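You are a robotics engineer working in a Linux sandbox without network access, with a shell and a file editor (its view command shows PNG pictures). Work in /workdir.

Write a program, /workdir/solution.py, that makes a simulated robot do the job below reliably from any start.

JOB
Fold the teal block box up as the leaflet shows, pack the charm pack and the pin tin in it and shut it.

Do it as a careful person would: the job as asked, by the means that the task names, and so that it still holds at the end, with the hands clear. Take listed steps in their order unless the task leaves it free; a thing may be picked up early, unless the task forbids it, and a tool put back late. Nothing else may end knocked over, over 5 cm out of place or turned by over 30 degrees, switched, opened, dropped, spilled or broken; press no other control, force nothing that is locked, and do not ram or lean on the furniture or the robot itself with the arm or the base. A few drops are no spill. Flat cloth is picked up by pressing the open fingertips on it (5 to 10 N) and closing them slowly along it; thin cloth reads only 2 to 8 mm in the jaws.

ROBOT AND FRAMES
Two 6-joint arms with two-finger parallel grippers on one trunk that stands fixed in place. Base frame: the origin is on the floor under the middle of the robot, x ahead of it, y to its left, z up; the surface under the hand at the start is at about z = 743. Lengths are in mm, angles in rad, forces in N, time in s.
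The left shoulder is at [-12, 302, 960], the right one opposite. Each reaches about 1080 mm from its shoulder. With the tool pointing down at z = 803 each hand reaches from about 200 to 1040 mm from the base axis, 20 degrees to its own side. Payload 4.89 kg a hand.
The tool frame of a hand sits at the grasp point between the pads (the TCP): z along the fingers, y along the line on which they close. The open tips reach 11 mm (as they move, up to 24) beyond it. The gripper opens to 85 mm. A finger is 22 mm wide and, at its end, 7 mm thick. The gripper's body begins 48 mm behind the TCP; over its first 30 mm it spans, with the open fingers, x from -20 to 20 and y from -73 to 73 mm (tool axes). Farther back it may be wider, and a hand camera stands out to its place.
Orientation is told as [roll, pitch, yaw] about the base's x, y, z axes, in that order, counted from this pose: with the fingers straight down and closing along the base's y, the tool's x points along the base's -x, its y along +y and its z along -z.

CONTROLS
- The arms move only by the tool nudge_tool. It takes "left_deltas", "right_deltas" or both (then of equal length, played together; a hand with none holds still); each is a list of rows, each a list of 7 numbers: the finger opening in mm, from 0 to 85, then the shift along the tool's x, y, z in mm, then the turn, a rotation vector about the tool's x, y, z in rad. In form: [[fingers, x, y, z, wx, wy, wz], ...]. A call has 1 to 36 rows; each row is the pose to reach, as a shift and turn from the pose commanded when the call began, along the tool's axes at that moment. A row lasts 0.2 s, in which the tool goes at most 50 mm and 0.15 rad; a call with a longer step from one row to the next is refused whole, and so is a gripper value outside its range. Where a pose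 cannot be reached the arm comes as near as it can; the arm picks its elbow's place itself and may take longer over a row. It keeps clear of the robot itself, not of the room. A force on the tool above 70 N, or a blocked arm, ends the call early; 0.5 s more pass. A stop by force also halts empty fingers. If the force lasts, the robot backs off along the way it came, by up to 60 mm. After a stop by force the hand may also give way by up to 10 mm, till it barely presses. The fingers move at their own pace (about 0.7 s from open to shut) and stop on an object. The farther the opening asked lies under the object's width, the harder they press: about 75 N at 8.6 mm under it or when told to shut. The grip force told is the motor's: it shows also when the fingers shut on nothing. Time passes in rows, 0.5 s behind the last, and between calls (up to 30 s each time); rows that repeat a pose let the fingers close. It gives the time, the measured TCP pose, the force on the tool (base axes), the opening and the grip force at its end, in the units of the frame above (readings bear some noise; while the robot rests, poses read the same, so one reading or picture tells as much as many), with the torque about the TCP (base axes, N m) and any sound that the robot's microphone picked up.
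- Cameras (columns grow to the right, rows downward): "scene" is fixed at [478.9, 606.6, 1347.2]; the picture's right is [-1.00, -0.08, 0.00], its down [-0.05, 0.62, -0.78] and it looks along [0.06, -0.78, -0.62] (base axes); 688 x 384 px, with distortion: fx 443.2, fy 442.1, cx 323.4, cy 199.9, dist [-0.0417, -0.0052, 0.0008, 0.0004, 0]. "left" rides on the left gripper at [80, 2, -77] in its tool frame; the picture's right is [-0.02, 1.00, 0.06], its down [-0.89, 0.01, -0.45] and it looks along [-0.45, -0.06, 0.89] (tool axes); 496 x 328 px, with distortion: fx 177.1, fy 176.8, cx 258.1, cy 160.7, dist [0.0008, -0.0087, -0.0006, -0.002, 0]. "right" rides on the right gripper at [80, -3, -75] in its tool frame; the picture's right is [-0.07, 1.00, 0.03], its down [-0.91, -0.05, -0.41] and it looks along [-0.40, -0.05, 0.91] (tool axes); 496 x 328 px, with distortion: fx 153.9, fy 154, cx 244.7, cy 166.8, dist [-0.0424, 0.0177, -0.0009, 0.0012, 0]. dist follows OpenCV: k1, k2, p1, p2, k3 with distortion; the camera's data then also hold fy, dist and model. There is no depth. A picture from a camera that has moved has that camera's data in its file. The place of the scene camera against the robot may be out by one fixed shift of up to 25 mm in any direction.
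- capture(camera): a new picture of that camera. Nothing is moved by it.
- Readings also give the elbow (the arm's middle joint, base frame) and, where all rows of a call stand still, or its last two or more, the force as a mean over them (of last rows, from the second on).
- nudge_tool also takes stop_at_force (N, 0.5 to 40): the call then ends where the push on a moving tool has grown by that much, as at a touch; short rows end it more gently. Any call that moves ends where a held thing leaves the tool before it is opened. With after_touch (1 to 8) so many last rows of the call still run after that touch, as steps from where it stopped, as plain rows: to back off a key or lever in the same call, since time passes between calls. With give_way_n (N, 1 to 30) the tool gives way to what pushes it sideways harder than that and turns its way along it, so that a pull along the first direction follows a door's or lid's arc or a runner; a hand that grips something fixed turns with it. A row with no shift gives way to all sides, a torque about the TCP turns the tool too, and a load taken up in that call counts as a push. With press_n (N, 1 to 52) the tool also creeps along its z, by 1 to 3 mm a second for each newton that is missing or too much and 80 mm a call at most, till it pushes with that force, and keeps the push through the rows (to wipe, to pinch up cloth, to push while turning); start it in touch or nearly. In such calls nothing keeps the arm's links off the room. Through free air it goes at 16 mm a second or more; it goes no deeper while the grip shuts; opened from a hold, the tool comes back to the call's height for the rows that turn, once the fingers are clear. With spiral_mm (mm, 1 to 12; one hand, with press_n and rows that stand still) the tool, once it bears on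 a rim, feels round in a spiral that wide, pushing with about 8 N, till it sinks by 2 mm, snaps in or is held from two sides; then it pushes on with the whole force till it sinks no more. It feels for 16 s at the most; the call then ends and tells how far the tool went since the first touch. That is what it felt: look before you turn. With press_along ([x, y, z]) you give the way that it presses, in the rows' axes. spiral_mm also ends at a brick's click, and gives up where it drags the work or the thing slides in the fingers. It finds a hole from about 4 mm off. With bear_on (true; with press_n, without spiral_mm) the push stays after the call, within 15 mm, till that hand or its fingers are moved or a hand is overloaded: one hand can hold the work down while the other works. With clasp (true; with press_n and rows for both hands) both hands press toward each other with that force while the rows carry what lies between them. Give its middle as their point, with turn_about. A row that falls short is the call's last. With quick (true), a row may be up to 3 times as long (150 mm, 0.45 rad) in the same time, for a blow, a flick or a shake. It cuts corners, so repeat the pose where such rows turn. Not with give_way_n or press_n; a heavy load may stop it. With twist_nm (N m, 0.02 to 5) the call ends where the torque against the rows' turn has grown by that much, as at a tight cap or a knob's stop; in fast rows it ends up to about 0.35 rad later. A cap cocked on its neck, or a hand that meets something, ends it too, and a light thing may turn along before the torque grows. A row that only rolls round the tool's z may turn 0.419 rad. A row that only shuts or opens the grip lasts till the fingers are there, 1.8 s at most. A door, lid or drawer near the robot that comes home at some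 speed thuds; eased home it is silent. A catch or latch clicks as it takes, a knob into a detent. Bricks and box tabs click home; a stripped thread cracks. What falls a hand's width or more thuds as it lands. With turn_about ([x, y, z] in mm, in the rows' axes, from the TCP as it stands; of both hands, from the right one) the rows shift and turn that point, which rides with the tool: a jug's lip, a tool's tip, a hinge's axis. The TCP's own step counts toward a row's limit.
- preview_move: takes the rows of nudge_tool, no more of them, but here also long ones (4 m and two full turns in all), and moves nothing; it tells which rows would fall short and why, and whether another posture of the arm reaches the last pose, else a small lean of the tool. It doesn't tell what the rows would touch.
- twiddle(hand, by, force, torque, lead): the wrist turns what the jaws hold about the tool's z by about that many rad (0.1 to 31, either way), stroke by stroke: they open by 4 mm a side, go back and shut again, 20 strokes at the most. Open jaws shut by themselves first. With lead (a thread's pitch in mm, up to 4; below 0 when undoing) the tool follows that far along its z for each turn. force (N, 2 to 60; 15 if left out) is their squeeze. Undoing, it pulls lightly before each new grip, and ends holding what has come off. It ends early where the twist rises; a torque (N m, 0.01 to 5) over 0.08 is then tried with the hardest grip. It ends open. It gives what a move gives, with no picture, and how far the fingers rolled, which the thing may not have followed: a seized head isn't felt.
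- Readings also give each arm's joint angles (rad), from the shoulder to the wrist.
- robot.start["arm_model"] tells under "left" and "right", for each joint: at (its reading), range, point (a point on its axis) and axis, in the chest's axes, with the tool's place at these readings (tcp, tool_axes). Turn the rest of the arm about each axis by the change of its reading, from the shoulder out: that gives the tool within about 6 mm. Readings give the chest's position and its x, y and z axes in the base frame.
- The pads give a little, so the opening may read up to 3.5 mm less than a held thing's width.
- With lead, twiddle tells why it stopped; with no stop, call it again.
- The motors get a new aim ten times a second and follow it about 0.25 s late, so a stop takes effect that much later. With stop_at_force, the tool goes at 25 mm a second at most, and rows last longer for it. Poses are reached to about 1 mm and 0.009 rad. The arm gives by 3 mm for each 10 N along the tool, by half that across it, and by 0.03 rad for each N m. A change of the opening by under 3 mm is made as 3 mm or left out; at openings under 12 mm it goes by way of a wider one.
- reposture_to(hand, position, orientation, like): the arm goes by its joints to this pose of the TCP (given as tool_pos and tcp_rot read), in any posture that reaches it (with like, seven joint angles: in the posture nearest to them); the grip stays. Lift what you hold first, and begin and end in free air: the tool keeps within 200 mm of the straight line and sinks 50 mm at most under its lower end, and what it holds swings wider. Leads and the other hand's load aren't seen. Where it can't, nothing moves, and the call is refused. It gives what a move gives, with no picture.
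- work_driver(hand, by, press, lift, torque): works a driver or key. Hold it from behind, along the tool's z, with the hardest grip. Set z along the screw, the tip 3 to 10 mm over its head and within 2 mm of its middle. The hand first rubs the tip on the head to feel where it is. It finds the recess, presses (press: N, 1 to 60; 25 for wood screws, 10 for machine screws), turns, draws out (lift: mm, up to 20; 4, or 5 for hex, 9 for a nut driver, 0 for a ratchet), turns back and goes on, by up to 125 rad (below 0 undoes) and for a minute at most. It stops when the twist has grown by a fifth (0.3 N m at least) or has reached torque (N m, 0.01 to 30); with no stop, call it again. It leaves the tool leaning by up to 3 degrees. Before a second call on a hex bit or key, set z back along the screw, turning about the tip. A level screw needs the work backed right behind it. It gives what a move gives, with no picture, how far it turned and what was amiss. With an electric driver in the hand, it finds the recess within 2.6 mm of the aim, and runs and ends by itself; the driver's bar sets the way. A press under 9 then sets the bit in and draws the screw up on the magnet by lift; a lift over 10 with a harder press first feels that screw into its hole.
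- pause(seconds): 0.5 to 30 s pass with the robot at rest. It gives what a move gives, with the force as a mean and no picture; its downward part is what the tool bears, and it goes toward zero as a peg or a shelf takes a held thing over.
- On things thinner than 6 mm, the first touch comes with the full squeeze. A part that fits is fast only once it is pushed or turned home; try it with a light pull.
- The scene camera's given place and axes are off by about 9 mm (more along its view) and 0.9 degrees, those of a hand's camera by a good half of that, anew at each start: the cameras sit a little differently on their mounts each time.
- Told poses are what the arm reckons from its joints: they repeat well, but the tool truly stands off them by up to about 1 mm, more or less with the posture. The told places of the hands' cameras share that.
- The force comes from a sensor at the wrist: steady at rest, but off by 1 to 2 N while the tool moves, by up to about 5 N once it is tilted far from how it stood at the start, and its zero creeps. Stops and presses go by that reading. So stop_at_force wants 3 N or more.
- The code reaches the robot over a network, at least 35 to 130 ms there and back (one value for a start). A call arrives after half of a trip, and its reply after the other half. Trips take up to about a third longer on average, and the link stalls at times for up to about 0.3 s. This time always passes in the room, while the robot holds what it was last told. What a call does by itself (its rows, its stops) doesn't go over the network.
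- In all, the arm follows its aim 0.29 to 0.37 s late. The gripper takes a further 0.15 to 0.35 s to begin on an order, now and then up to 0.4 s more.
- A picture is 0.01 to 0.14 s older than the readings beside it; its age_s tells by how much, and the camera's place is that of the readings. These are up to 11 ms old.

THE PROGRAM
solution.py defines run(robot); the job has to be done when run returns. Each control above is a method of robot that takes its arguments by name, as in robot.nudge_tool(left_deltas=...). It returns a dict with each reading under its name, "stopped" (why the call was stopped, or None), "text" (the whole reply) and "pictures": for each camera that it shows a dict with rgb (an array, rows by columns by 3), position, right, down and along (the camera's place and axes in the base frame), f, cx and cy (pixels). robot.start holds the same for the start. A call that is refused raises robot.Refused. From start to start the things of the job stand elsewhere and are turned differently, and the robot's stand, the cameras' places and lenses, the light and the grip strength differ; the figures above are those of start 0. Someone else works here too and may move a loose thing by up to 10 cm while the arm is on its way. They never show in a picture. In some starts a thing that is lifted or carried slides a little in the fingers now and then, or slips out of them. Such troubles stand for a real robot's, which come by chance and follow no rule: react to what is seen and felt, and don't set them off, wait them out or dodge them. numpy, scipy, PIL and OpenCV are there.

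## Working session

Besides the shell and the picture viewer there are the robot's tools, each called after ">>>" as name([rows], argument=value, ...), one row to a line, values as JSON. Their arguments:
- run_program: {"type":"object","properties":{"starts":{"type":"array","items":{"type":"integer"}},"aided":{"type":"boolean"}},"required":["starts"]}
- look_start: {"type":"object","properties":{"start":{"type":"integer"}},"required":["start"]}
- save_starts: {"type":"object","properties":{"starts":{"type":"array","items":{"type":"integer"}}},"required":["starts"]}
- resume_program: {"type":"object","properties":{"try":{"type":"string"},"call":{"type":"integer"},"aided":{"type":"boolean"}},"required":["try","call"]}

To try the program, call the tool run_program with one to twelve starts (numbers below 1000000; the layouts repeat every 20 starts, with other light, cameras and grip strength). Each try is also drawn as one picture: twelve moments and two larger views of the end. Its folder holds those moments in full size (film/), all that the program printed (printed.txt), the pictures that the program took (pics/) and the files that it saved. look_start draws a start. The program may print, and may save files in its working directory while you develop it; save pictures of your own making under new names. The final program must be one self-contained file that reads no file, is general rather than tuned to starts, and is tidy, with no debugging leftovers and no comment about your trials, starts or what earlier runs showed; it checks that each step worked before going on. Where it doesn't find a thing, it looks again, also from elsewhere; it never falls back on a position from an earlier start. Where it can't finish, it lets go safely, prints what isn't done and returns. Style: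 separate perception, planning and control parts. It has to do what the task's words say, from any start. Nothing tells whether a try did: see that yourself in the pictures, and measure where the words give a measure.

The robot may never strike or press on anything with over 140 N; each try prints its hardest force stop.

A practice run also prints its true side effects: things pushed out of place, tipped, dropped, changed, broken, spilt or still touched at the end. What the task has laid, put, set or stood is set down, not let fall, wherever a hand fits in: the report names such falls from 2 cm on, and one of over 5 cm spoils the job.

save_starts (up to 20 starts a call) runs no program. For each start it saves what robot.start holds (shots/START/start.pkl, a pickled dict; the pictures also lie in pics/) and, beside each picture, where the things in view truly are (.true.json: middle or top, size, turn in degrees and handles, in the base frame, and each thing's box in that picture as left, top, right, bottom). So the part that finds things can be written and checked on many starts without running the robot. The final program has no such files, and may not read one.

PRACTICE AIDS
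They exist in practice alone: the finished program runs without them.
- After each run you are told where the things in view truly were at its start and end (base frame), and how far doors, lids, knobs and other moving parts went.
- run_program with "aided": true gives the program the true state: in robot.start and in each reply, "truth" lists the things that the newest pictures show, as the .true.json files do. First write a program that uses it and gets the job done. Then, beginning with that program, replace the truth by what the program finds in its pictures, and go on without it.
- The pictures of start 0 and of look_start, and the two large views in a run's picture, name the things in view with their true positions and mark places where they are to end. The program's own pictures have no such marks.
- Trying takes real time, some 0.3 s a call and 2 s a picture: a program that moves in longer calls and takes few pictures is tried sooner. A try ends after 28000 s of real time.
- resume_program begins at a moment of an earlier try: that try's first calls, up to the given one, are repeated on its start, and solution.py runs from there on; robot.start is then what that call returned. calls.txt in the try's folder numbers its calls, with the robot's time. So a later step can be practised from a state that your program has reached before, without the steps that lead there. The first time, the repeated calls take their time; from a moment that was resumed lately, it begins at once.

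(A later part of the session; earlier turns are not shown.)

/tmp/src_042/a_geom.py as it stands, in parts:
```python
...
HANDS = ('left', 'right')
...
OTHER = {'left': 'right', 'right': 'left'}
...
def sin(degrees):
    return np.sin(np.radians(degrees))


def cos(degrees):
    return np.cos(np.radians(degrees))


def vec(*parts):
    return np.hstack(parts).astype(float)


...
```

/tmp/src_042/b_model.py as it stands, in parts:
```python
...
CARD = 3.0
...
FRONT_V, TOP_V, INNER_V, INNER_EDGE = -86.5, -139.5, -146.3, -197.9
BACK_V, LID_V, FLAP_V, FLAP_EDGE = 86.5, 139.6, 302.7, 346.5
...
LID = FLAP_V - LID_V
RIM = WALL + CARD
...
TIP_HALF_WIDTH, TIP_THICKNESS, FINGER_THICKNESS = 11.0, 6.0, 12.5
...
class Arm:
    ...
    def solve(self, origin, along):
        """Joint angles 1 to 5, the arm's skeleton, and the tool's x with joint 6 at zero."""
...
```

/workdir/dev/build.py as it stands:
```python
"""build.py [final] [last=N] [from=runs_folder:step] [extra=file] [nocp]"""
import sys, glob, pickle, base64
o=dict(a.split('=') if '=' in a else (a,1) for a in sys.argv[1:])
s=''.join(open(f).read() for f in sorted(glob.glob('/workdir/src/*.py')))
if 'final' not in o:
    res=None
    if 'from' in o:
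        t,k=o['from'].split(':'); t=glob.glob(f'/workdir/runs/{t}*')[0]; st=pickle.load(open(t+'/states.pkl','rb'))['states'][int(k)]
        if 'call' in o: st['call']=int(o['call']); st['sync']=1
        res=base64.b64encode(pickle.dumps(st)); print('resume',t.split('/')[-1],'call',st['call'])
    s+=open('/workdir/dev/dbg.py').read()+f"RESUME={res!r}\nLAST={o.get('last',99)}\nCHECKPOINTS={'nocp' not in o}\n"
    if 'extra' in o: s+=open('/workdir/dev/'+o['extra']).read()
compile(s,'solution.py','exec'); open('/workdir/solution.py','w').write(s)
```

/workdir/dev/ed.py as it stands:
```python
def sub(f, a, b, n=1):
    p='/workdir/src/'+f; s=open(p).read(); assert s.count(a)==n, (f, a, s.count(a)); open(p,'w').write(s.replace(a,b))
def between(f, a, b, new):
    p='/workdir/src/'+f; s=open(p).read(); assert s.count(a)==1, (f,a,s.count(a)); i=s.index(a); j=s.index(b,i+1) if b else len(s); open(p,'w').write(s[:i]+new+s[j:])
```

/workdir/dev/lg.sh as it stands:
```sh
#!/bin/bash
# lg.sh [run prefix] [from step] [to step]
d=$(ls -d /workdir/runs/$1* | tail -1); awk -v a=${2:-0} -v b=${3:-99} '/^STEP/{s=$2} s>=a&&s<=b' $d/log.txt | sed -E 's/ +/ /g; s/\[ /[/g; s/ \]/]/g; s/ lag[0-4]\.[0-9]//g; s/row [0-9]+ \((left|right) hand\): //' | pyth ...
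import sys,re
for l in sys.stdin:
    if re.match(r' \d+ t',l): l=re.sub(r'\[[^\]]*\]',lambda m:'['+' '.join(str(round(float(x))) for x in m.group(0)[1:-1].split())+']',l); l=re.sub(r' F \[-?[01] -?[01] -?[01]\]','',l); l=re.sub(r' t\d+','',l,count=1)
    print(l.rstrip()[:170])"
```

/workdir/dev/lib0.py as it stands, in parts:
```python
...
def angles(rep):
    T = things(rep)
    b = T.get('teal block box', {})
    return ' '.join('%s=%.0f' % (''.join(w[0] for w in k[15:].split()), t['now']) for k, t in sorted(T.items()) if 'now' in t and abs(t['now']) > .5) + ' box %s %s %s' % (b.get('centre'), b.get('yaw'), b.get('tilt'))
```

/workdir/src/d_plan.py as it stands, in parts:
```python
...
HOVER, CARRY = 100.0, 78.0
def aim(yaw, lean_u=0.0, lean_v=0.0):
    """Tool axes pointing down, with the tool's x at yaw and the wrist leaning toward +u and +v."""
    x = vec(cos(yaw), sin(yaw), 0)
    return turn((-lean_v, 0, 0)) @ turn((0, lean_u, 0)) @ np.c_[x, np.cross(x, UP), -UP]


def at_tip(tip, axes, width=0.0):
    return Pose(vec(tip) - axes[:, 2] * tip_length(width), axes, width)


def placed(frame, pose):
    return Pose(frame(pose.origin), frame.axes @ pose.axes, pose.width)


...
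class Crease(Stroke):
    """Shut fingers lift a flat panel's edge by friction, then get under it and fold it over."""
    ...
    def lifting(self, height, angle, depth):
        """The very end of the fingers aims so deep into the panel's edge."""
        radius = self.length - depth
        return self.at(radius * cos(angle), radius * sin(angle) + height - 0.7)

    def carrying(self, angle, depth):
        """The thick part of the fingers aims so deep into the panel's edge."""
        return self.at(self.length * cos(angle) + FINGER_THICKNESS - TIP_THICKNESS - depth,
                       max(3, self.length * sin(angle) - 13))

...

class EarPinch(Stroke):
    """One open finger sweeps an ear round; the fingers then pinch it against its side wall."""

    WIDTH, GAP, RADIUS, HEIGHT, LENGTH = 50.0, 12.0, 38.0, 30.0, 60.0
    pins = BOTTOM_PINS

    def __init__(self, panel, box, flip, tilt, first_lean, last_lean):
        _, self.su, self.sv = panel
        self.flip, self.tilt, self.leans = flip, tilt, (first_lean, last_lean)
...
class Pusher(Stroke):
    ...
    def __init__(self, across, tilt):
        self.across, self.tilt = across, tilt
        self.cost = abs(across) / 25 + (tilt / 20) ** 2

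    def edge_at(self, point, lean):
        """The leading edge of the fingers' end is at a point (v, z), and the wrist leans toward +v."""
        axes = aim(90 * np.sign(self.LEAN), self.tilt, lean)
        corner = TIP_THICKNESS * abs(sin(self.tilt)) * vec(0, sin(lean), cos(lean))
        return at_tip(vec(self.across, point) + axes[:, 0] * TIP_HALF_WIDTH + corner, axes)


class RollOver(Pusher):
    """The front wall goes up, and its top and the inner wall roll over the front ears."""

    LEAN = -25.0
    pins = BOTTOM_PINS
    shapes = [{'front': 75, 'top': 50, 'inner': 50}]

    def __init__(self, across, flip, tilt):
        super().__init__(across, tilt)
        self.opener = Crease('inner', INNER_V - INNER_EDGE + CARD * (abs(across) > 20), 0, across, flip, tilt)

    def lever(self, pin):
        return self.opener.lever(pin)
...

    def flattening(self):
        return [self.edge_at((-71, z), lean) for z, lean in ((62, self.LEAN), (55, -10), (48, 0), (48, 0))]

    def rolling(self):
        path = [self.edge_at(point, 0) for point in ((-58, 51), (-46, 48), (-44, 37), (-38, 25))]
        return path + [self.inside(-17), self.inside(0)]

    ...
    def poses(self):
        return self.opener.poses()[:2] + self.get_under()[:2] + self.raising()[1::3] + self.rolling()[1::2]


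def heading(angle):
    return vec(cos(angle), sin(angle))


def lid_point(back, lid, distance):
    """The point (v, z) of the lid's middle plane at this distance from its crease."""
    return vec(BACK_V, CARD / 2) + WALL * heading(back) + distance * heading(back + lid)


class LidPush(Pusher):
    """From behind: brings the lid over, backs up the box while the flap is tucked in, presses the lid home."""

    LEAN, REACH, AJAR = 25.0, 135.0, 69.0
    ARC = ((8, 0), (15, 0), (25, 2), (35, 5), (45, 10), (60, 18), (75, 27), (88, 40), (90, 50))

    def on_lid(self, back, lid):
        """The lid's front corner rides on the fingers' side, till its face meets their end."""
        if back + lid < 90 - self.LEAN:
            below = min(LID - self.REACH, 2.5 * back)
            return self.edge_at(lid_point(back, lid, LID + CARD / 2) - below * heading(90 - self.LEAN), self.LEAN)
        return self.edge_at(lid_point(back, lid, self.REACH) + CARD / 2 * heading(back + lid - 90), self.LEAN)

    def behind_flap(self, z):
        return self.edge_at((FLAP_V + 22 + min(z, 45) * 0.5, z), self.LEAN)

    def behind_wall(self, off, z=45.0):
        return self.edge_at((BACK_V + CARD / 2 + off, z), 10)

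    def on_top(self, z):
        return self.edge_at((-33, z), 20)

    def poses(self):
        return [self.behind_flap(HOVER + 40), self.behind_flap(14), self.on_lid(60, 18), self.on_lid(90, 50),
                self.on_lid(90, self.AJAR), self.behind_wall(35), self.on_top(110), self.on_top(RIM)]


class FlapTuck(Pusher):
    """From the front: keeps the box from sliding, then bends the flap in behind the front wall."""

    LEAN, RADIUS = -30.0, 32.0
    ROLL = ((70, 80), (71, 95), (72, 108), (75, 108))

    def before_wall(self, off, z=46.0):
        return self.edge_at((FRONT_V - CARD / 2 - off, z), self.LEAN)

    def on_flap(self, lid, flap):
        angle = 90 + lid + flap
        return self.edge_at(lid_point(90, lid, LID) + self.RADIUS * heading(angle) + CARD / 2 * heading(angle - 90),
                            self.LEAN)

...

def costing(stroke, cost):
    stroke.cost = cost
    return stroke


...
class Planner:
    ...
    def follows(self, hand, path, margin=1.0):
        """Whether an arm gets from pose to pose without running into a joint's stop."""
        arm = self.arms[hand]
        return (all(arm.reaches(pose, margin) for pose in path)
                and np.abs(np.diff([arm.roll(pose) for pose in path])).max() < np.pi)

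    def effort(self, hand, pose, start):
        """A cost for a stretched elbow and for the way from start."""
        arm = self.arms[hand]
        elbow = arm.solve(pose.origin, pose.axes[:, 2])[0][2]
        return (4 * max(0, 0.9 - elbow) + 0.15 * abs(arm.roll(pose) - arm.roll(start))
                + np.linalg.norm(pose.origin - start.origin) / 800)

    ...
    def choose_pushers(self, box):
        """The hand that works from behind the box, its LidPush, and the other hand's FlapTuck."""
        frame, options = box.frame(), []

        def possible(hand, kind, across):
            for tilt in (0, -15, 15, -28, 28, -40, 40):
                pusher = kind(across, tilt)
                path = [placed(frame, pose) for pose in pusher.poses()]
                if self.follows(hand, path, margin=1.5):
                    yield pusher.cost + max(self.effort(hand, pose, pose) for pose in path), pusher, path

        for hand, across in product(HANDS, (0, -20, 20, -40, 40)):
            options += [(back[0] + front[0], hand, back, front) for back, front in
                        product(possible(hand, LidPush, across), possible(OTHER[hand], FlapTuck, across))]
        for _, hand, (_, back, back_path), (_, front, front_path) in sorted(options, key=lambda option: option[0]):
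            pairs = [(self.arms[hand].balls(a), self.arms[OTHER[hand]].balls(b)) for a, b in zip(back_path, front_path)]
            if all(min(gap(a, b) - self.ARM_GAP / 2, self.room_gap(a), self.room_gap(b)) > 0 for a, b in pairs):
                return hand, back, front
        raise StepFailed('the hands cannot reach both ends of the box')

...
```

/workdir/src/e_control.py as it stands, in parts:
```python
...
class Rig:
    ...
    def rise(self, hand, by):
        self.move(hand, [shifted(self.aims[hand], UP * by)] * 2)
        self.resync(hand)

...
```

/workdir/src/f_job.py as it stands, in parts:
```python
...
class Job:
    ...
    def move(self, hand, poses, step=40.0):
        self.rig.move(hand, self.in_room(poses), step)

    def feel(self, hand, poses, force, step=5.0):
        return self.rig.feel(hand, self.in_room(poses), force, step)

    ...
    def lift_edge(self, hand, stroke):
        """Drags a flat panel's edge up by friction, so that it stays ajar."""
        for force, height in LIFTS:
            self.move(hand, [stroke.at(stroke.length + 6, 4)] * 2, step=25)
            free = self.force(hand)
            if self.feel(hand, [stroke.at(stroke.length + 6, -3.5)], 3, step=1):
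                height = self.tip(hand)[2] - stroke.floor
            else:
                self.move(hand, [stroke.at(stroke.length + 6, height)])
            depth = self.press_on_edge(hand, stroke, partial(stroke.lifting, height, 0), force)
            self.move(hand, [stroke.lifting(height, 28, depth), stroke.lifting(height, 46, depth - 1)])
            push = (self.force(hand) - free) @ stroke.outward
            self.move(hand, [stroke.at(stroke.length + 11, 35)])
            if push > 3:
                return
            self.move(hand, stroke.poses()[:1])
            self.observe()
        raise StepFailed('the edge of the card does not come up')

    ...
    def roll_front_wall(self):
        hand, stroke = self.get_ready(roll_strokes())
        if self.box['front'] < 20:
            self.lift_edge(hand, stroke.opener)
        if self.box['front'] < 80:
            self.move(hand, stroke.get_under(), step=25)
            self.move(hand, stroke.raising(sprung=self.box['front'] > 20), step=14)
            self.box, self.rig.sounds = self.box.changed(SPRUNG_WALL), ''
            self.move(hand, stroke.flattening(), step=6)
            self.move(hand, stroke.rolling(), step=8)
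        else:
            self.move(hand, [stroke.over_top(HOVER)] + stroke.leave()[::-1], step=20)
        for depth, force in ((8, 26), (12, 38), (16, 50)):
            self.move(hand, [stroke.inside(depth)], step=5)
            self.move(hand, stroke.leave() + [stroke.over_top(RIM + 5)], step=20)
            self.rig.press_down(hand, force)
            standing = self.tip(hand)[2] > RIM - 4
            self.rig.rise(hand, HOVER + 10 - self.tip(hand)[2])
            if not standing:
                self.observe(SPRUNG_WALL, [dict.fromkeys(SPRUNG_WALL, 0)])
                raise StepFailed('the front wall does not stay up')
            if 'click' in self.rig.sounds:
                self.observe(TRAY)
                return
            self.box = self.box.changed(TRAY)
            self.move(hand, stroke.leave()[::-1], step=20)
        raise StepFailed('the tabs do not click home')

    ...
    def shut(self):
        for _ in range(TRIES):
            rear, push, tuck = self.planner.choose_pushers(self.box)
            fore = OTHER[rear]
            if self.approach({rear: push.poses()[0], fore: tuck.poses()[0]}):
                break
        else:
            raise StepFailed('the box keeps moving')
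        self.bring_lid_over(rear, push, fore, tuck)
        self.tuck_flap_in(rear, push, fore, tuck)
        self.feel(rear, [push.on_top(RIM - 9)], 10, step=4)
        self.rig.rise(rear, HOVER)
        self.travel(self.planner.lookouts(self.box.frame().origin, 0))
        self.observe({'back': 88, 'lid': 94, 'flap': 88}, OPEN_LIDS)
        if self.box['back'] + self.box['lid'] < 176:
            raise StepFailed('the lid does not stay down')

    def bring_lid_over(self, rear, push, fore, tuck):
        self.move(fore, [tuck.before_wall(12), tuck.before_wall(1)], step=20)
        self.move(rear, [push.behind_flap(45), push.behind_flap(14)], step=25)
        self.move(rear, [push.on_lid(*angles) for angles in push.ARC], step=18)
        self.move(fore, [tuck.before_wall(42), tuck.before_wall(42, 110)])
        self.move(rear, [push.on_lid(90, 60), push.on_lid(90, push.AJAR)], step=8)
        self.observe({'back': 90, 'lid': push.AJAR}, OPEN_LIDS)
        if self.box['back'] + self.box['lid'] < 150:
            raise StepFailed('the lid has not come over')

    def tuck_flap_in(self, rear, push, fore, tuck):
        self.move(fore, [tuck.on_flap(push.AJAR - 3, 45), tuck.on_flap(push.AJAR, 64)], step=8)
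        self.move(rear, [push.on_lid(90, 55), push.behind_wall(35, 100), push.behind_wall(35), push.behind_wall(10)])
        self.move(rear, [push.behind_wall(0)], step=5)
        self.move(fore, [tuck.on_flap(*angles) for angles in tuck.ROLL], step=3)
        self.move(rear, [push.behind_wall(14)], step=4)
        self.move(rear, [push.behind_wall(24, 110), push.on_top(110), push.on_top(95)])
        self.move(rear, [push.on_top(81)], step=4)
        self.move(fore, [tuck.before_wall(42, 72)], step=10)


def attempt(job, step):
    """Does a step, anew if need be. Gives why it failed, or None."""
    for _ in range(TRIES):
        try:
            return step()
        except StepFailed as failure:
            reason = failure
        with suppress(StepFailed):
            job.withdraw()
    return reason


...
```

```bash
cd /workdir && cat dev/ed.py && cp -r src /tmp/src_045
python3 - <<'EOF'
import sys; sys.path.insert(0,'dev')
from ed import *
P='src/d_plan.py'; J='src/f_job.py'
sub(P,'''    def carrying(self, angle, depth):''','''    def lift(self, height, depth):
        return [self.lifting(height, 28, depth), self.lifting(height, 46, depth - 1)]

    def let_go(self):
        return [self.at(self.length + 11, 35)]

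    def carrying(self, angle, depth):''')
sub(P,'''class EarPinch(Stroke):''','''class WallLift(Crease):
    """The inner wall's edge is lifted and carried on about the front crease, so that the whole wall comes up."""

    def __init__(self, along, flip, lean):
        super().__init__('inner', INNER_V - INNER_EDGE + CARD * (abs(along) > 20), 0, along, flip, lean)

    def swung(self, angle):
        radius = self.length + FRONT_V - INNER_V - 11.5
        return self.at(radius * cos(angle) + INNER_V - FRONT_V, radius * sin(angle))

    def lift(self, height, depth):
        return [self.lifting(height, 28, depth), self.swung(30)]

    def let_go(self):
        return [self.swung(angle) for angle in (42, 55, 68, 80, 60)] + [self.at(self.length + 17, 60)]


class EarPinch(Stroke):''')
between(P,"        self.opener = Crease('inner'","    def flattening(self):",'''        self.opener = WallLift(across, flip, tilt)

    def lever(self, pin):
        return self.opener.lever(pin)

    def get_under(self):
        return [self.edge_at((INNER_EDGE - 14, z), self.LEAN) for z in (60, 12)]

    def raising(self, sprung=False):
        """A straight wall is pushed just beyond its top; one that has sprung open again, just short of it."""
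        points = (-160, 15), (-130, 58), (-112, 69), (-95, 73), (-82, 73), (-74, 68)
        if sprung:
            points = (-150, 20), (-125, 32), (-103, 46), (-88, 50), (-87, 63)
        return [self.edge_at(point, self.LEAN) for point in points]

''')
sub(P,"        return self.opener.poses()[:2] + self.get_under()[:2] + self.raising()[1::3] + self.rolling()[1::2]",
"""        return (self.opener.poses()[:2] + self.opener.let_go()[3:] + self.get_under() + self.raising()[1::2]
                + self.rolling()[1::2])""")
between(P,"class LidPush(Pusher):","def costing(stroke, cost):",'''class LidPush(Pusher):
    """From behind: brings the lid over, and then backs up the box while the lid is shut."""

    LEAN, AJAR = 25.0, 69.0
    ARC = ((8, 0), (15, 0), (25, 2), (35, 5), (45, 10), (60, 18), (75, 27), (88, 40), (90, 50))

    def on_lid(self, back, lid):
        """The lid's front corner rides on the fingers' side, till its face meets their end."""
        if back + lid < 90 - self.LEAN:
            below = min(28, 2.5 * back)
            return self.edge_at(lid_point(back, lid, LID + CARD / 2) - below * heading(90 - self.LEAN), self.LEAN)
        reach = np.interp(back + lid, (65, 102, 159), (135, 104, 110))
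        return self.edge_at(lid_point(back, lid, reach) + CARD / 2 * heading(back + lid - 90), self.LEAN)

    def behind_flap(self, z):
        return self.edge_at((FLAP_V + 22 + min(z, 45) * 0.5, z), self.LEAN)

    def behind_wall(self, off, z=45.0):
        return self.edge_at((BACK_V + CARD / 2 + off, z), 10)

    def poses(self):
        return [self.behind_flap(HOVER + 40), self.behind_flap(14), self.on_lid(60, 18), self.on_lid(90, 50),
                self.on_lid(90, self.AJAR), self.behind_wall(35), self.behind_wall(0)]


class FlapTuck(Stroke):
    """From the front: keeps the box from sliding; then one finger holds the lid while the other bends the flap in."""

    LEAN, WIDTH = -22.0, 42.0
    ROLL = ((70, 80), (71, 95), (71, 110), (75, 106), (80, 97))

    def __init__(self, across, flip, tilt):
        self.across, self.flip, self.tilt = across, flip, tilt

    def at(self, point, lean=LEAN, width=WIDTH):
        """The middle between the fingers' ends is at a point (v, z)."""
        corner = TIP_HALF_WIDTH * abs(sin(self.tilt)) * vec(0, sin(lean), cos(lean))
        return at_tip(vec(self.across, point) + corner, aim(self.flip, self.tilt, lean), width)

    def before_wall(self, off, z=40.0):
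        return self.at((FRONT_V - CARD / 2 - 8 - off, z), -33, 0.0)

    def astride(self, lid, flap, up=0.0):
        """The fingers' ends touch the lid and the flap, which stand at these angles."""
        panels = np.c_[-heading(90 + lid), heading(90 + lid + flap)]
        faces = CARD / 2 * np.c_[heading(lid), heading(lid + flap)]
        distances = np.linalg.solve(panels * (1, -1), self.WIDTH * heading(-self.LEAN) - faces @ (1, -1))
        return self.at(lid_point(90, lid, LID) + (panels * distances + faces).mean(1) + (0, up))

    def on_top(self, z):
        return self.at((-57, z) - self.WIDTH / 2 * heading(-self.LEAN))

    def poses(self):
        return [self.before_wall(12, HOVER), self.before_wall(1), self.before_wall(1), self.at((-150, 125)),
                self.astride(69, 62), self.astride(*self.ROLL[-1]), self.on_top(RIM)]


''')
sub(P,'''        self.across, self.tilt = across, tilt
        self.cost = abs(across) / 25 + (tilt / 20) ** 2
''','''        self.across, self.tilt = across, tilt
''')
between(P,"        def possible(hand, kind, across):","        for _, hand, (_, back, back_path)",'''        def possible(hand, strokes):
            for stroke in strokes:
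                path = [placed(frame, pose) for pose in stroke.poses()]
                if self.follows(hand, path, margin=1.5):
                    cost = abs(stroke.across) / 25 + (stroke.tilt / 20) ** 2
                    yield cost + max(self.effort(hand, pose, pose) for pose in path), stroke, path

        tilts = (0, -15, 15, -28, 28, -40, 40)
        for hand, across in product(HANDS, (0, -20, 20, -40, 40)):
            backs = possible(hand, [LidPush(across, tilt) for tilt in tilts])
            fronts = possible(OTHER[hand], [FlapTuck(across, flip, tilt) for flip, tilt in product((0, 180), tilts)])
            options += [(back[0] + front[0], hand, back, front) for back, front in product(backs, fronts)]
''')
sub(J,'''            self.move(hand, [stroke.lifting(height, 28, depth), stroke.lifting(height, 46, depth - 1)])''','''            self.move(hand, stroke.lift(height, depth))''')
sub(J,'''            self.move(hand, [stroke.at(stroke.length + 11, 35)])
''','''            self.move(hand, stroke.let_go())
''')
sub(J,'''        if self.box['front'] < 20:
            self.lift_edge''','''        if self.box['front'] < 15:
            self.lift_edge''')
sub(J,"sprung=self.box['front'] > 20","sprung=self.box['top'] + self.box['inner'] > 45")
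sub(J,'''        self.feel(rear, [push.on_top(RIM - 9)], 10, step=4)
        self.rig.rise(rear, HOVER)
''','''        self.feel(fore, [tuck.on_top(RIM - 12)], 10, step=4)
        self.move(rear, [push.behind_wall(20), push.behind_wall(30, HOVER + 20)])
        self.rig.rise(fore, HOVER)
''')
sub(J,"[tuck.before_wall(42), tuck.before_wall(42, 110)]","[tuck.before_wall(42), tuck.poses()[3]]")
between(J,"        self.move(fore, [tuck.on_flap(push.AJAR - 3","def attempt(job, step):",'''        self.move(fore, [tuck.astride(push.AJAR, 62, 22)], step=20)
        self.move(fore, [tuck.astride(push.AJAR, 62)], step=6)
        self.move(rear, [push.on_lid(90, 55), push.behind_wall(35, 100), push.behind_wall(35), push.behind_wall(10)])
        self.move(rear, [push.behind_wall(0)], step=5)
        self.move(fore, [tuck.astride(*angles) for angles in tuck.ROLL], step=3)
        self.move(fore, [tuck.on_top(79)], step=5)


''')
EOF
cat dev/t3.py | head -60
```

```text
def sub(f, a, b, n=1):
    p='/workdir/src/'+f; s=open(p).read(); assert s.count(a)==n, (f, a, s.count(a)); open(p,'w').write(s.replace(a,b))
def between(f, a, b, new):
    p='/workdir/src/'+f; s=open(p).read(); assert s.count(a)==1, (f,a,s.count(a)); i=s.index(a); j=s.index(b,i+1) if b else len(s); open(p,'w').write(s[:i]+new+s[j:])
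exec(open('/workdir/dev/env.py').read())
for s in [int(a) for a in sys.argv[1:]] or range(20):
    d,arms,box,P=setup(s); T,o,B=layout(s)
    for k in (PACK,TIN): P.items[k]=Item(k,vec(T[k.name]['centre'][:2],box['z']),T[k.name]['yaw'] or 0)
    poses={h:read_pose(d,h) for h in HANDS}; pinning=None; out=[]; rows=0; tmax=0
    def travel(goals):
        mv=P.routes(poses,goals,box); poses.update(goals); return sum(len(list(m.values())[0]) for m in mv)
    try:
        for roll in (-1.5,1.5): out.append('%d'%travel(P.lookouts(box.frame()((0,70,0)),roll)))
    except StepFailed as e: out.append('FAIL(%s)'%str(e)[:8])
    ops=[(lambda su=su:crease_strokes(('side',su),53.7,170,(0,-22,22,-42,42,-65,65)),{('side',su):88,('ear',su,1):-39,('ear',su,-1):-39}) for su in(-1,1)]
    ops+=[(lambda su=su,sv=sv:ear_strokes(('ear',su,sv),box),{('ear',su,sv):90}) for sv in(1,-1) for su in(-1,1)]
    ops+=[(roll_strokes,{'front':90,'top':88,'inner':92,('side',1):89,('side',-1):89})]
    ops+=[(lambda:crease_strokes('flap',44,70,(0,-35,35)),{'flap':35}),(swing_strokes,{})]
    ops+=[(lambda su=su:crease_strokes(('wing',su),45,185,(255,215)),{('wing',su):92}) for su in(-1,1)]+[(lambda:crease_strokes('flap',44,100,(0,-35,35)),{'flap':55})]
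    for strokes,after in ops:
        t0=time.time()
        try:
            pl=P.choose(box,strokes(),poses,pinning); fr=box.frame(); goals={pl.hand:placed(fr,pl.stroke.poses()[0])}
            if pl.pin is not None:
                if pinning: poses[pinning]=shifted(poses[pinning],UP*HOVER)
                goals[OTHER[pl.hand]]=shifted(placed(fr,pl.pin),UP*HOVER)
            n=travel(goals); rows+=n
            if pl.pin is not None: pinning=OTHER[pl.hand]; poses[pinning]=placed(fr,pl.pin)
            out.append('%s%s%.0f/%d'%(pl.hand[0].upper(),'*' if pl.pin is not None else '',pl.stroke.cost,n)+('(%d)'%pl.stroke.lever(fr.local(tip_of(poses[pinning]))) if pl.stroke.lever(fr.local(tip_of(poses[pinning])))>20 else ''))
        except StepFailed as e: out.append('FAIL(%s)'%str(e)[:8])
        box=box.changed(after); tmax=max(tmax,time.time()-t0)
    poses={h:P.park(h) for h in HANDS}; t0=time.time()
    try:
        for k in sorted((PACK,TIN),key=lambda k:-P.choose_fetch(box,P.items[k],poses).cost):
            f=P.choose_fetch(box,P.items[k],poses); g=P.holding(P.items[k].foot,f.yaw,f.lean,k.size); travel({f.hand:shifted(g,UP*CARRY),OTHER[f.hand]:P.park(OTHER[f.hand])}); pl=placed(box.frame(),P.place_for(box,k,f.hand,f.lean,g)[1]); travel({f.hand:shifted(pl,UP*CARRY)}); tp=tip_of(pl); P.items[k]=Item(k,vec(tp[:2]-6*pl.axes[:2,2],box['z']+3),box['yaw'])
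            out.append('| %s %s lean%.0f c%.1f %s'%(k.name[:3],f.hand[0],f.lean,f.cost,box.frame().local(tp)[:2].round()))
    except StepFailed as e: out.append('FAIL(%s)'%str(e)[:8])
    try:
        h,b,f=P.choose_pushers(box); travel({h:placed(box.frame(),b.poses()[0]),OTHER[h]:placed(box.frame(),f.poses()[0])}); out.append('| %s %d %d %d'%(h[0],b.across,b.tilt,f.tilt))
    except StepFailed as e: out.append('FAIL(%s)'%str(e)[:8])
    print(s,' '.join(out),'%.1fs %.1fs'%(tmax,time.time()-t0))Traceback (most recent call last):
  File "<stdin>", line 4, in <module>
  File "/workdir/dev/ed.py", line 2, in sub
    p='/workdir/src/'+f; s=open(p).read(); assert s.count(a)==n, (f, a, s.count(a)); open(p,'w').write(s.replace(a,b))
                           ~~~~^^^
FileNotFoundError: [Errno 2] No such file or directory: '/workdir/src/src/d_plan.py'
```

```bash
cd /workdir && sed -i "s#p='/workdir/src/'+f#p='/workdir/src/'+f.split('/')[-1]#" dev/ed.py; d=$(ls -dt /tmp/bash_jobs.$UID/* | head -3); for x in $d; do ls $x; done; grep -rl "class WallLift" /tmp/bash_jobs.$UID /tmp/*.sh 2>/dev/null | head
```

```text
pid
stderr
stdout
waiter
```

```bash
cd /workdir && python3 - <<'EOF'
import sys; sys.path.insert(0,'dev')
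from ed import *
P='d_plan.py'; J='f_job.py'
sub(P,'''    def carrying(self, angle, depth):''','''    def lift(self, height, depth):
        return [self.lifting(height, 28, depth), self.lifting(height, 46, depth - 1)]

    def let_go(self):
        return [self.at(self.length + 11, 35)]

    def carrying(self, angle, depth):''')
sub(P,'''class EarPinch(Stroke):''','''class WallLift(Crease):
    """The inner wall's edge is lifted and carried on about the front crease, so that the whole wall comes up."""

    def __init__(self, along, flip, lean):
        super().__init__('inner', INNER_V - INNER_EDGE + CARD * (abs(along) > 20), 0, along, flip, lean)

    def swung(self, angle):
        radius = self.length + FRONT_V - INNER_V - 11.5
        return self.at(radius * cos(angle) + INNER_V - FRONT_V, radius * sin(angle))

    def lift(self, height, depth):
        return [self.lifting(height, 28, depth), self.swung(30)]

    def let_go(self):
        return [self.swung(angle) for angle in (42, 55, 68, 80, 60)] + [self.at(self.length + 17, 60)]


class EarPinch(Stroke):''')
between(P,"        self.opener = Crease('inner'","    def flattening(self):",'''        self.opener = WallLift(across, flip, tilt)

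    def lever(self, pin):
        return self.opener.lever(pin)

    def get_under(self):
        return [self.edge_at((INNER_EDGE - 14, z), self.LEAN) for z in (60, 12)]

    def raising(self, sprung=False):
        """A straight wall is pushed just beyond its top; one that has sprung open again, just short of it."""
        points = (-160, 15), (-130, 58), (-112, 69), (-95, 73), (-82, 73), (-74, 68)
        if sprung:
            points = (-150, 20), (-125, 32), (-103, 46), (-88, 50), (-87, 63)
        return [self.edge_at(point, self.LEAN) for point in points]

''')
sub(P,"        return self.opener.poses()[:2] + self.get_under()[:2] + self.raising()[1::3] + self.rolling()[1::2]",
"""        return (self.opener.poses()[:2] + self.opener.let_go()[3:] + self.get_under() + self.raising()[1::2]
                + self.rolling()[1::2])""")
between(P,"class LidPush(Pusher):","def costing(stroke, cost):",'''class LidPush(Pusher):
    """From behind: brings the lid over, and then backs up the box while the lid is shut."""

    LEAN, AJAR = 25.0, 69.0
    ARC = ((8, 0), (15, 0), (25, 2), (35, 5), (45, 10), (60, 18), (75, 27), (88, 40), (90, 50))

    def on_lid(self, back, lid):
        """The lid's front corner rides on the fingers' side, till its face meets their end."""
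        if back + lid < 90 - self.LEAN:
            below = min(28, 2.5 * back)
            return self.edge_at(lid_point(back, lid, LID + CARD / 2) - below * heading(90 - self.LEAN), self.LEAN)
        reach = np.interp(back + lid, (65, 102, 159), (135, 104, 110))
        return self.edge_at(lid_point(back, lid, reach) + CARD / 2 * heading(back + lid - 90), self.LEAN)

    def behind_flap(self, z):
        return self.edge_at((FLAP_V + 22 + min(z, 45) * 0.5, z), self.LEAN)

    def behind_wall(self, off, z=45.0):
        return self.edge_at((BACK_V + CARD / 2 + off, z), 10)

    def poses(self):
        return [self.behind_flap(HOVER + 40), self.behind_flap(14), self.on_lid(60, 18), self.on_lid(90, 50),
                self.on_lid(90, self.AJAR), self.behind_wall(35), self.behind_wall(0)]


class FlapTuck(Stroke):
    """From the front: keeps the box from sliding; then one finger holds the lid while the other bends the flap in."""

    LEAN, WIDTH = -22.0, 42.0
    ROLL = ((70, 80), (71, 95), (71, 110), (75, 106), (80, 97))

    def __init__(self, across, flip, tilt):
        self.across, self.flip, self.tilt = across, flip, tilt

    def at(self, point, lean=LEAN, width=WIDTH):
        """The middle between the fingers' ends is at a point (v, z)."""
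        corner = TIP_HALF_WIDTH * abs(sin(self.tilt)) * vec(0, sin(lean), cos(lean))
        return at_tip(vec(self.across, point) + corner, aim(self.flip, self.tilt, lean), width)

    def before_wall(self, off, z=40.0):
        return self.at((FRONT_V - CARD / 2 - 8 - off, z), -33, 0.0)

    def astride(self, lid, flap, up=0.0):
        """The fingers' ends touch the lid and the flap, which stand at these angles."""
        panels = np.c_[-heading(90 + lid), heading(90 + lid + flap)]
        faces = CARD / 2 * np.c_[heading(lid), heading(lid + flap)]
        distances = np.linalg.solve(panels * (1, -1), self.WIDTH * heading(-self.LEAN) - faces @ (1, -1))
        return self.at(lid_point(90, lid, LID) + (panels * distances + faces).mean(1) + (0, up))

    def on_top(self, z):
        return self.at((-57, z) - self.WIDTH / 2 * heading(-self.LEAN))

    def poses(self):
        return [self.before_wall(12, HOVER), self.before_wall(1), self.before_wall(1), self.at((-150, 125)),
                self.astride(69, 62), self.astride(*self.ROLL[-1]), self.on_top(RIM)]


''')
sub(P,'''        self.across, self.tilt = across, tilt
        self.cost = abs(across) / 25 + (tilt / 20) ** 2
''','''        self.across, self.tilt = across, tilt
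''')
between(P,"        def possible(hand, kind, across):","        for _, hand, (_, back, back_path)",'''        def possible(hand, strokes):
            for stroke in strokes:
                path = [placed(frame, pose) for pose in stroke.poses()]
                if self.follows(hand, path, margin=1.5):
                    cost = abs(stroke.across) / 25 + (stroke.tilt / 20) ** 2
                    yield cost + max(self.effort(hand, pose, pose) for pose in path), stroke, path

        tilts = (0, -15, 15, -28, 28, -40, 40)
        for hand, across in product(HANDS, (0, -20, 20, -40, 40)):
            backs = possible(hand, [LidPush(across, tilt) for tilt in tilts])
            fronts = possible(OTHER[hand], [FlapTuck(across, flip, tilt) for flip, tilt in product((0, 180), tilts)])
            options += [(back[0] + front[0], hand, back, front) for back, front in product(backs, fronts)]
''')
sub(J,'''            self.move(hand, [stroke.lifting(height, 28, depth), stroke.lifting(height, 46, depth - 1)])''','''            self.move(hand, stroke.lift(height, depth))''')
sub(J,'''            self.move(hand, [stroke.at(stroke.length + 11, 35)])
''','''            self.move(hand, stroke.let_go())
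''')
sub(J,'''        if self.box['front'] < 20:
            self.lift_edge''','''        if self.box['front'] < 15:
            self.lift_edge''')
sub(J,"sprung=self.box['front'] > 20","sprung=self.box['top'] + self.box['inner'] > 45")
sub(J,'''        self.feel(rear, [push.on_top(RIM - 9)], 10, step=4)
        self.rig.rise(rear, HOVER)
''','''        self.feel(fore, [tuck.on_top(RIM - 12)], 10, step=4)
        self.move(rear, [push.behind_wall(20), push.behind_wall(30, HOVER + 20)])
        self.rig.rise(fore, HOVER)
''')
sub(J,"[tuck.before_wall(42), tuck.before_wall(42, 110)]","[tuck.before_wall(42), tuck.poses()[3]]")
between(J,"        self.move(fore, [tuck.on_flap(push.AJAR - 3","def attempt(job, step):",'''        self.move(fore, [tuck.astride(push.AJAR, 62, 22)], step=20)
        self.move(fore, [tuck.astride(push.AJAR, 62)], step=6)
        self.move(rear, [push.on_lid(90, 55), push.behind_wall(35, 100), push.behind_wall(35), push.behind_wall(10)])
        self.move(rear, [push.behind_wall(0)], step=5)
        self.move(fore, [tuck.astride(*angles) for angles in tuck.ROLL], step=3)
        self.move(fore, [tuck.on_top(79)], step=5)


''')
EOF
(python3 dev/t3.py 0 1 2 3 4 5 6 7 8 9 > /tmp/a.txt & python3 dev/t3.py 10 11 12 13 14 15 16 17 18 19 > /tmp/b.txt; wait); cat /tmp/a.txt /tmp/b.txt | awk '{n=split($0,a,"|"); print $1, $10, (($0 ~ /FAIL/)?$0:a[n])}'; python3 dev/build.py from=045_start9:7 last=7
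```

```text
0 R*0/13  l 0 0 0 2.5s 1.1s
1 R*0/24  l 0 0 0 2.4s 1.0s
2 R*0/25  l 0 0 0 1.8s 1.1s
3 R*2/7  l 0 0 -15 1.3s 0.9s
4 R*0/24  l 0 0 0 1.2s 0.9s
5 R*0/13  l 0 0 0 1.3s 1.0s
6 R*2/7  l 0 0 -15 1.1s 1.0s
7 FAIL(no 7 16 24 R*0/6 L*0/13(34) L*0/13 L0/9 R*0/16 L*0/16 FAIL(no hand ) L*0/18 L*1/12 R*0/24 L*0/13 L*0/13 | pin r lean32 c5.8 [37.  0.] | cha r lean0 c2.3 [-34.   0.] | l 0 15 -28 1.2s 0.8s
8 L*0/13  r 0 0 0 2.5s 1.0s
9 R*0/13  l 0 28 0 2.4s 1.2s
10 R*2/7  l 0 0 -15 1.3s 1.0s
11 R*0/26  l 0 0 0 2.5s 1.5s
12 R*0/13  l 0 15 0 2.3s 1.3s
13 R*0/16  l 0 0 -15 1.1s 0.7s
14 R*0/13  l 0 0 0 2.3s 1.2s
15 R*0/26  l 0 0 0 2.2s 1.5s
16 R*8/32  l 0 15 -28 1.4s 0.9s
17 R*0/24  l 0 0 0 1.2s 1.0s
18 R*0/26  l 0 15 0 2.1s 1.2s
19 R*0/13  l 0 0 0 1.2s 1.0s
resume 045_start9 call 145
```

```bash
cd /workdir && python3 - <<'EOF'
import sys; sys.path.insert(0,'dev')
from ed import *
sub('d_plan.py',"    LEAN = -25.0\n","    LEAN = -14.0\n")
sub('d_plan.py',"for z in (60, 12)]","for z in (60, 9)]")
EOF
(python3 dev/t3.py 3 6 7 > /tmp/a.txt & python3 dev/t3.py 10 13 16 > /tmp/b.txt; wait); cat /tmp/a.txt /tmp/b.txt | awk '{n=split($0,a,"|"); print $1, $10, (($0 ~ /FAIL/)?$0:a[n])}'; python3 dev/build.py from=045_start9:7 last=7
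```

```text
3 R*0/7  l 0 0 -15 1.8s 0.9s
6 R*0/7  l 0 0 -15 1.1s 0.9s
7 R*8/7  l 0 15 -28 1.1s 0.8s
10 R*2/7  l 0 0 -15 1.2s 1.0s
13 R*0/16  l 0 0 -15 1.2s 0.8s
16 R*8/32  l 0 15 -28 1.5s 0.9s
resume 045_start9 call 145
```

>>> resume_program(try="045_start9", call=145, aided=true)

```text
start 9: the program ran to its end; ended at 350 s after 79 calls; force stops 2, the hardest at 82 N; side effects: none; picture: runs/046_start9/film.png
truly, at the start (base frame, mm): teal block box middle [453.0, -29.0, 744.0], turned 19.0 degrees; charm pack middle [458.0, -380.0, 753.0], turned 66.0 degrees; teal block box inside top [453.0, -27.0, 746.0], turned 19.0 degrees; pin tin middle [341.0, -382.0, 755.0], turned 85.0 degrees; teal block box right side middle [556.0, 6.0, 744.0], turned to -0.0 degrees (shut 90.0, open 0.0); teal block box right back ear middle [520.0, 113.0, 744.0], turned to 0.0 degrees (shut 90.0, open 0.0); purple-edged project board middle [455.0, -23.0, 738.0], turned -90.0 degrees; teal block box right front ear middle [592.0, -101.0, 744.0], turned to -0.0 degrees (shut 90.0, open 0.0); teal block box back wall middle [417.0, 79.0, 744.0], turned to -0.0 degrees (shut 90.0, open 0.0); block box leaflet middle [779.0, -118.0, 866.0], turned -95.0 degrees; teal block box front wall middle [489.0, -136.0, 744.0], turned to -0.0 degrees (shut 90.0, open 0.0); teal block box right lid wing middle [474.0, 215.0, 744.0], turned to 0.0 degrees (shut 90.0, open 0.0); teal block box wall top middle [499.0, -164.0, 744.0], turned to -0.0 degrees (shut 90.0, open 0.0); teal block box lid middle [382.0, 181.0, 744.0], turned to -0.0 degrees (shut 90.0, open 0.0); teal block box left side middle [351.0, -63.0, 744.0], turned to -0.0 degrees (shut 90.0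, open 0.0); teal block box inner wall middle [508.0, -192.0, 744.0], turned to -0.0 degrees (shut 90.0, open 0.0)
truly, at the end (base frame, mm): teal block box middle [460.0, -37.0, 744.0], turned 18.0 degrees; charm pack middle [462.0, -387.0, 753.0], turned 66.0 degrees; teal block box inside top [460.0, -35.0, 746.0], turned 18.0 degrees; pin tin middle [345.0, -388.0, 755.0], turned 85.0 degrees; teal block box inner wall middle [490.0, -128.0, 804.0], turned to 58.7 degrees (shut 90.0, open 0.0); teal block box wall top middle [497.0, -151.0, 789.0], turned to 44.0 degrees (shut 90.0, open 0.0); teal block box right back ear middle [484.0, 59.0, 771.0], turned to 89.4 degrees (shut 90.0, open 0.0); teal block box right front ear middle [536.0, -100.0, 771.0], turned to 88.7 degrees (shut 90.0, open 0.0); teal block box front wall middle [492.0, -135.0, 765.0], turned to 50.6 degrees (shut 90.0, open 0.0); teal block box left front ear middle [436.0, -131.0, 771.0], turned to 91.6 degrees (shut 90.0, open 0.0); teal block box left back ear middle [385.0, 25.0, 771.0], turned to 91.4 degrees (shut 90.0, open 0.0); teal block box right side middle [538.0, -11.0, 771.0], turned to 89.5 degrees (shut 90.0, open 0.0); teal block box back wall middle [425.0, 71.0, 744.0], turned to 0.5 degrees (shut 90.0, open 0.0); purple-edged project board middle [459.0, -31.0, 738.0], turned -90.0 degrees; teal block box left side middle [382.0, -62.0, 771.0], turned to 89.1 degrees (shut 90.0, open 0.0); teal block box lid middle [392.0, 174.0, 744.0], turned to -0.6 degrees (shut 90.0, open 0.0)
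truly, parts that move: teal block box right side turns from 90 (shut) to 0 (open) degrees: -0 at the start, -0 to 161.9 on the way, 89.5 at the end; teal block box right back ear turns from 90 (shut) to 0 (open) degrees: 0 at the start, -78.9 to 168.2 on the way, 89.4 at the end; teal block box right front ear turns from 90 (shut) to 0 (open) degrees: -0 at the start, -78.9 to 166.7 on the way, 88.7 at the end; teal block box back wall turns from 90 (shut) to 0 (open) degrees: -0 at the start, -0 to 0.6 on the way, 0.5 at the end; teal block box front wall turns from 90 (shut) to 0 (open) degrees: -0 at the start, -0.1 to 90.6 on the way, 50.6 at the end; teal block box right lid wing turns from 90 (shut) to 0 (open) degrees: 0 at the start, 0 to 0 on the way, 0 at the end; teal block box wall top turns from 90 (shut) to 0 (open) degrees: -0 at the start, -0 to 96.3 on the way, 44 at the end; teal block box lid turns from 90 (shut) to 0 (open) degrees: -0 at the start, -0.7 to -0 on the way, -0.6 at the end
step 7 failed: the front wall does not stay up
step 7 failed: stopped in row 2 (right hand): the force on the tool passed its limit at 76 N (the readings are from
step 7 failed: stopped in row 10 (right hand): the force on the tool passed its limit at 82 N (the readings are fro
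GAVE UP roll the front wall over and lock it
t=350 calls=224 real=213
```

```bash
cd /workdir && dev/lg.sh "" 7 7 | head -50
```

```text
STEP 7 roll the front wall over and lock it call 146
 147 l4 [-1 16 100] lag18.8 ls=89 lbe=92 lfe=92 rs=90 rbe=90 rfe=89
 148 l14 [-1 48 108] r14 [1 -209 100]
 match 0.81 cpu 0.2
 OBS 151 err [-0.7 0.2 -0.8] 0.1 lbe 96/92
 152 l5 [-1 48 11] F [0 -1 2]
 153 l4 [-1 48 8] F [-9 5 43]
 154 l4 [-1 48 8] F [-2 -2 44]
 155 r5 [0 -210 5]
 156 r8 [0 -210 0] FELT
 157 r3 [0 -203 0] F [0 -4 2]
 158 r1 [0 -203 0] lag5.0 F [-1 -12 2]
 159 r1 [0 -202 0] lag5.9 F [-1 -16 2]
 160 r2 [1 -179 49] wt=2 iw=3
 161 r8 [0 -220 60]
 162 r2 [0 -209 100]
 match 0.95 cpu 0.2
 OBS 165 err [-0.9 0.4 -0.8] 0.6 lbe 96/92
 166 r5 [0 -210 4]
 167 r8 [0 -210 0] FELT
 168 r3 [0 -209 1] lag7.0 F [-1 -21 2]
 169 r2 [2 -179 49] wt=6 iw=6
 170 r8 [2 -221 60]
 171 r2 [2 -209 99]
 match 0.91 cpu 0.2
 OBS 174 err [-1.1 1.3 -0.8] 0.5 wt 0/6 iw 0/6 lbe 96/92 rfe 86/89
 175 r5 [1 -210 4]
 176 r8 [1 -210 0] FELT
 177 r3 [1 -210 1] lag8.6 F [-2 -27 4]
 178 r2 [1 -180 51] F [2 -4 1] fw=9 wt=29 iw=26
 179 r8 [0 -221 60] fw=3 wt=9 iw=8
 180 r15 [1 -223 6]
 181 r14 [1 -86 67] F [0 -6 3] fw=91 wt=30 iw=18 rfe=92
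 182 r7 [1 -81 56] lag7.9 F [-2 -1 18] fw=89 wt=89 iw=11 rfe=90
 183 r12 [0 -57 18] lag10.2 F [2 26 -1] wt=96 iw=64 lfe=90
 184 r2 [1 -63 20] lag12.3 F [1 36 3]
 185 r7 [0 -82 62] fw=36 wt=74 iw=44
 186 r4 [0 -82 57] F [-7 0 25] wt=77 iw=47
 187 r3 [0 -82 100] lag9.8 fw=42 wt=54 iw=33
 188 r7 [0 -59 17]
 189 r4 [0 -80 18]
 190 r7 [0 -82 62]
 191 r4 [0 -83 37] lag24.1
 192 r3 [0 -82 110]
 match 0.98 cpu 0.2
 OBS 195 err [-0.8 -0.2 -0.8] 0.5 wt 40/54 iw 49/33 lbe 96/91
FAILED the front wall does not stay up
 196 l4 [-4 53 93] lag17.2
 197 r2 [-1 -76 120]
 198 l14 [0 34 108] r14 [-13 -209 102]
```

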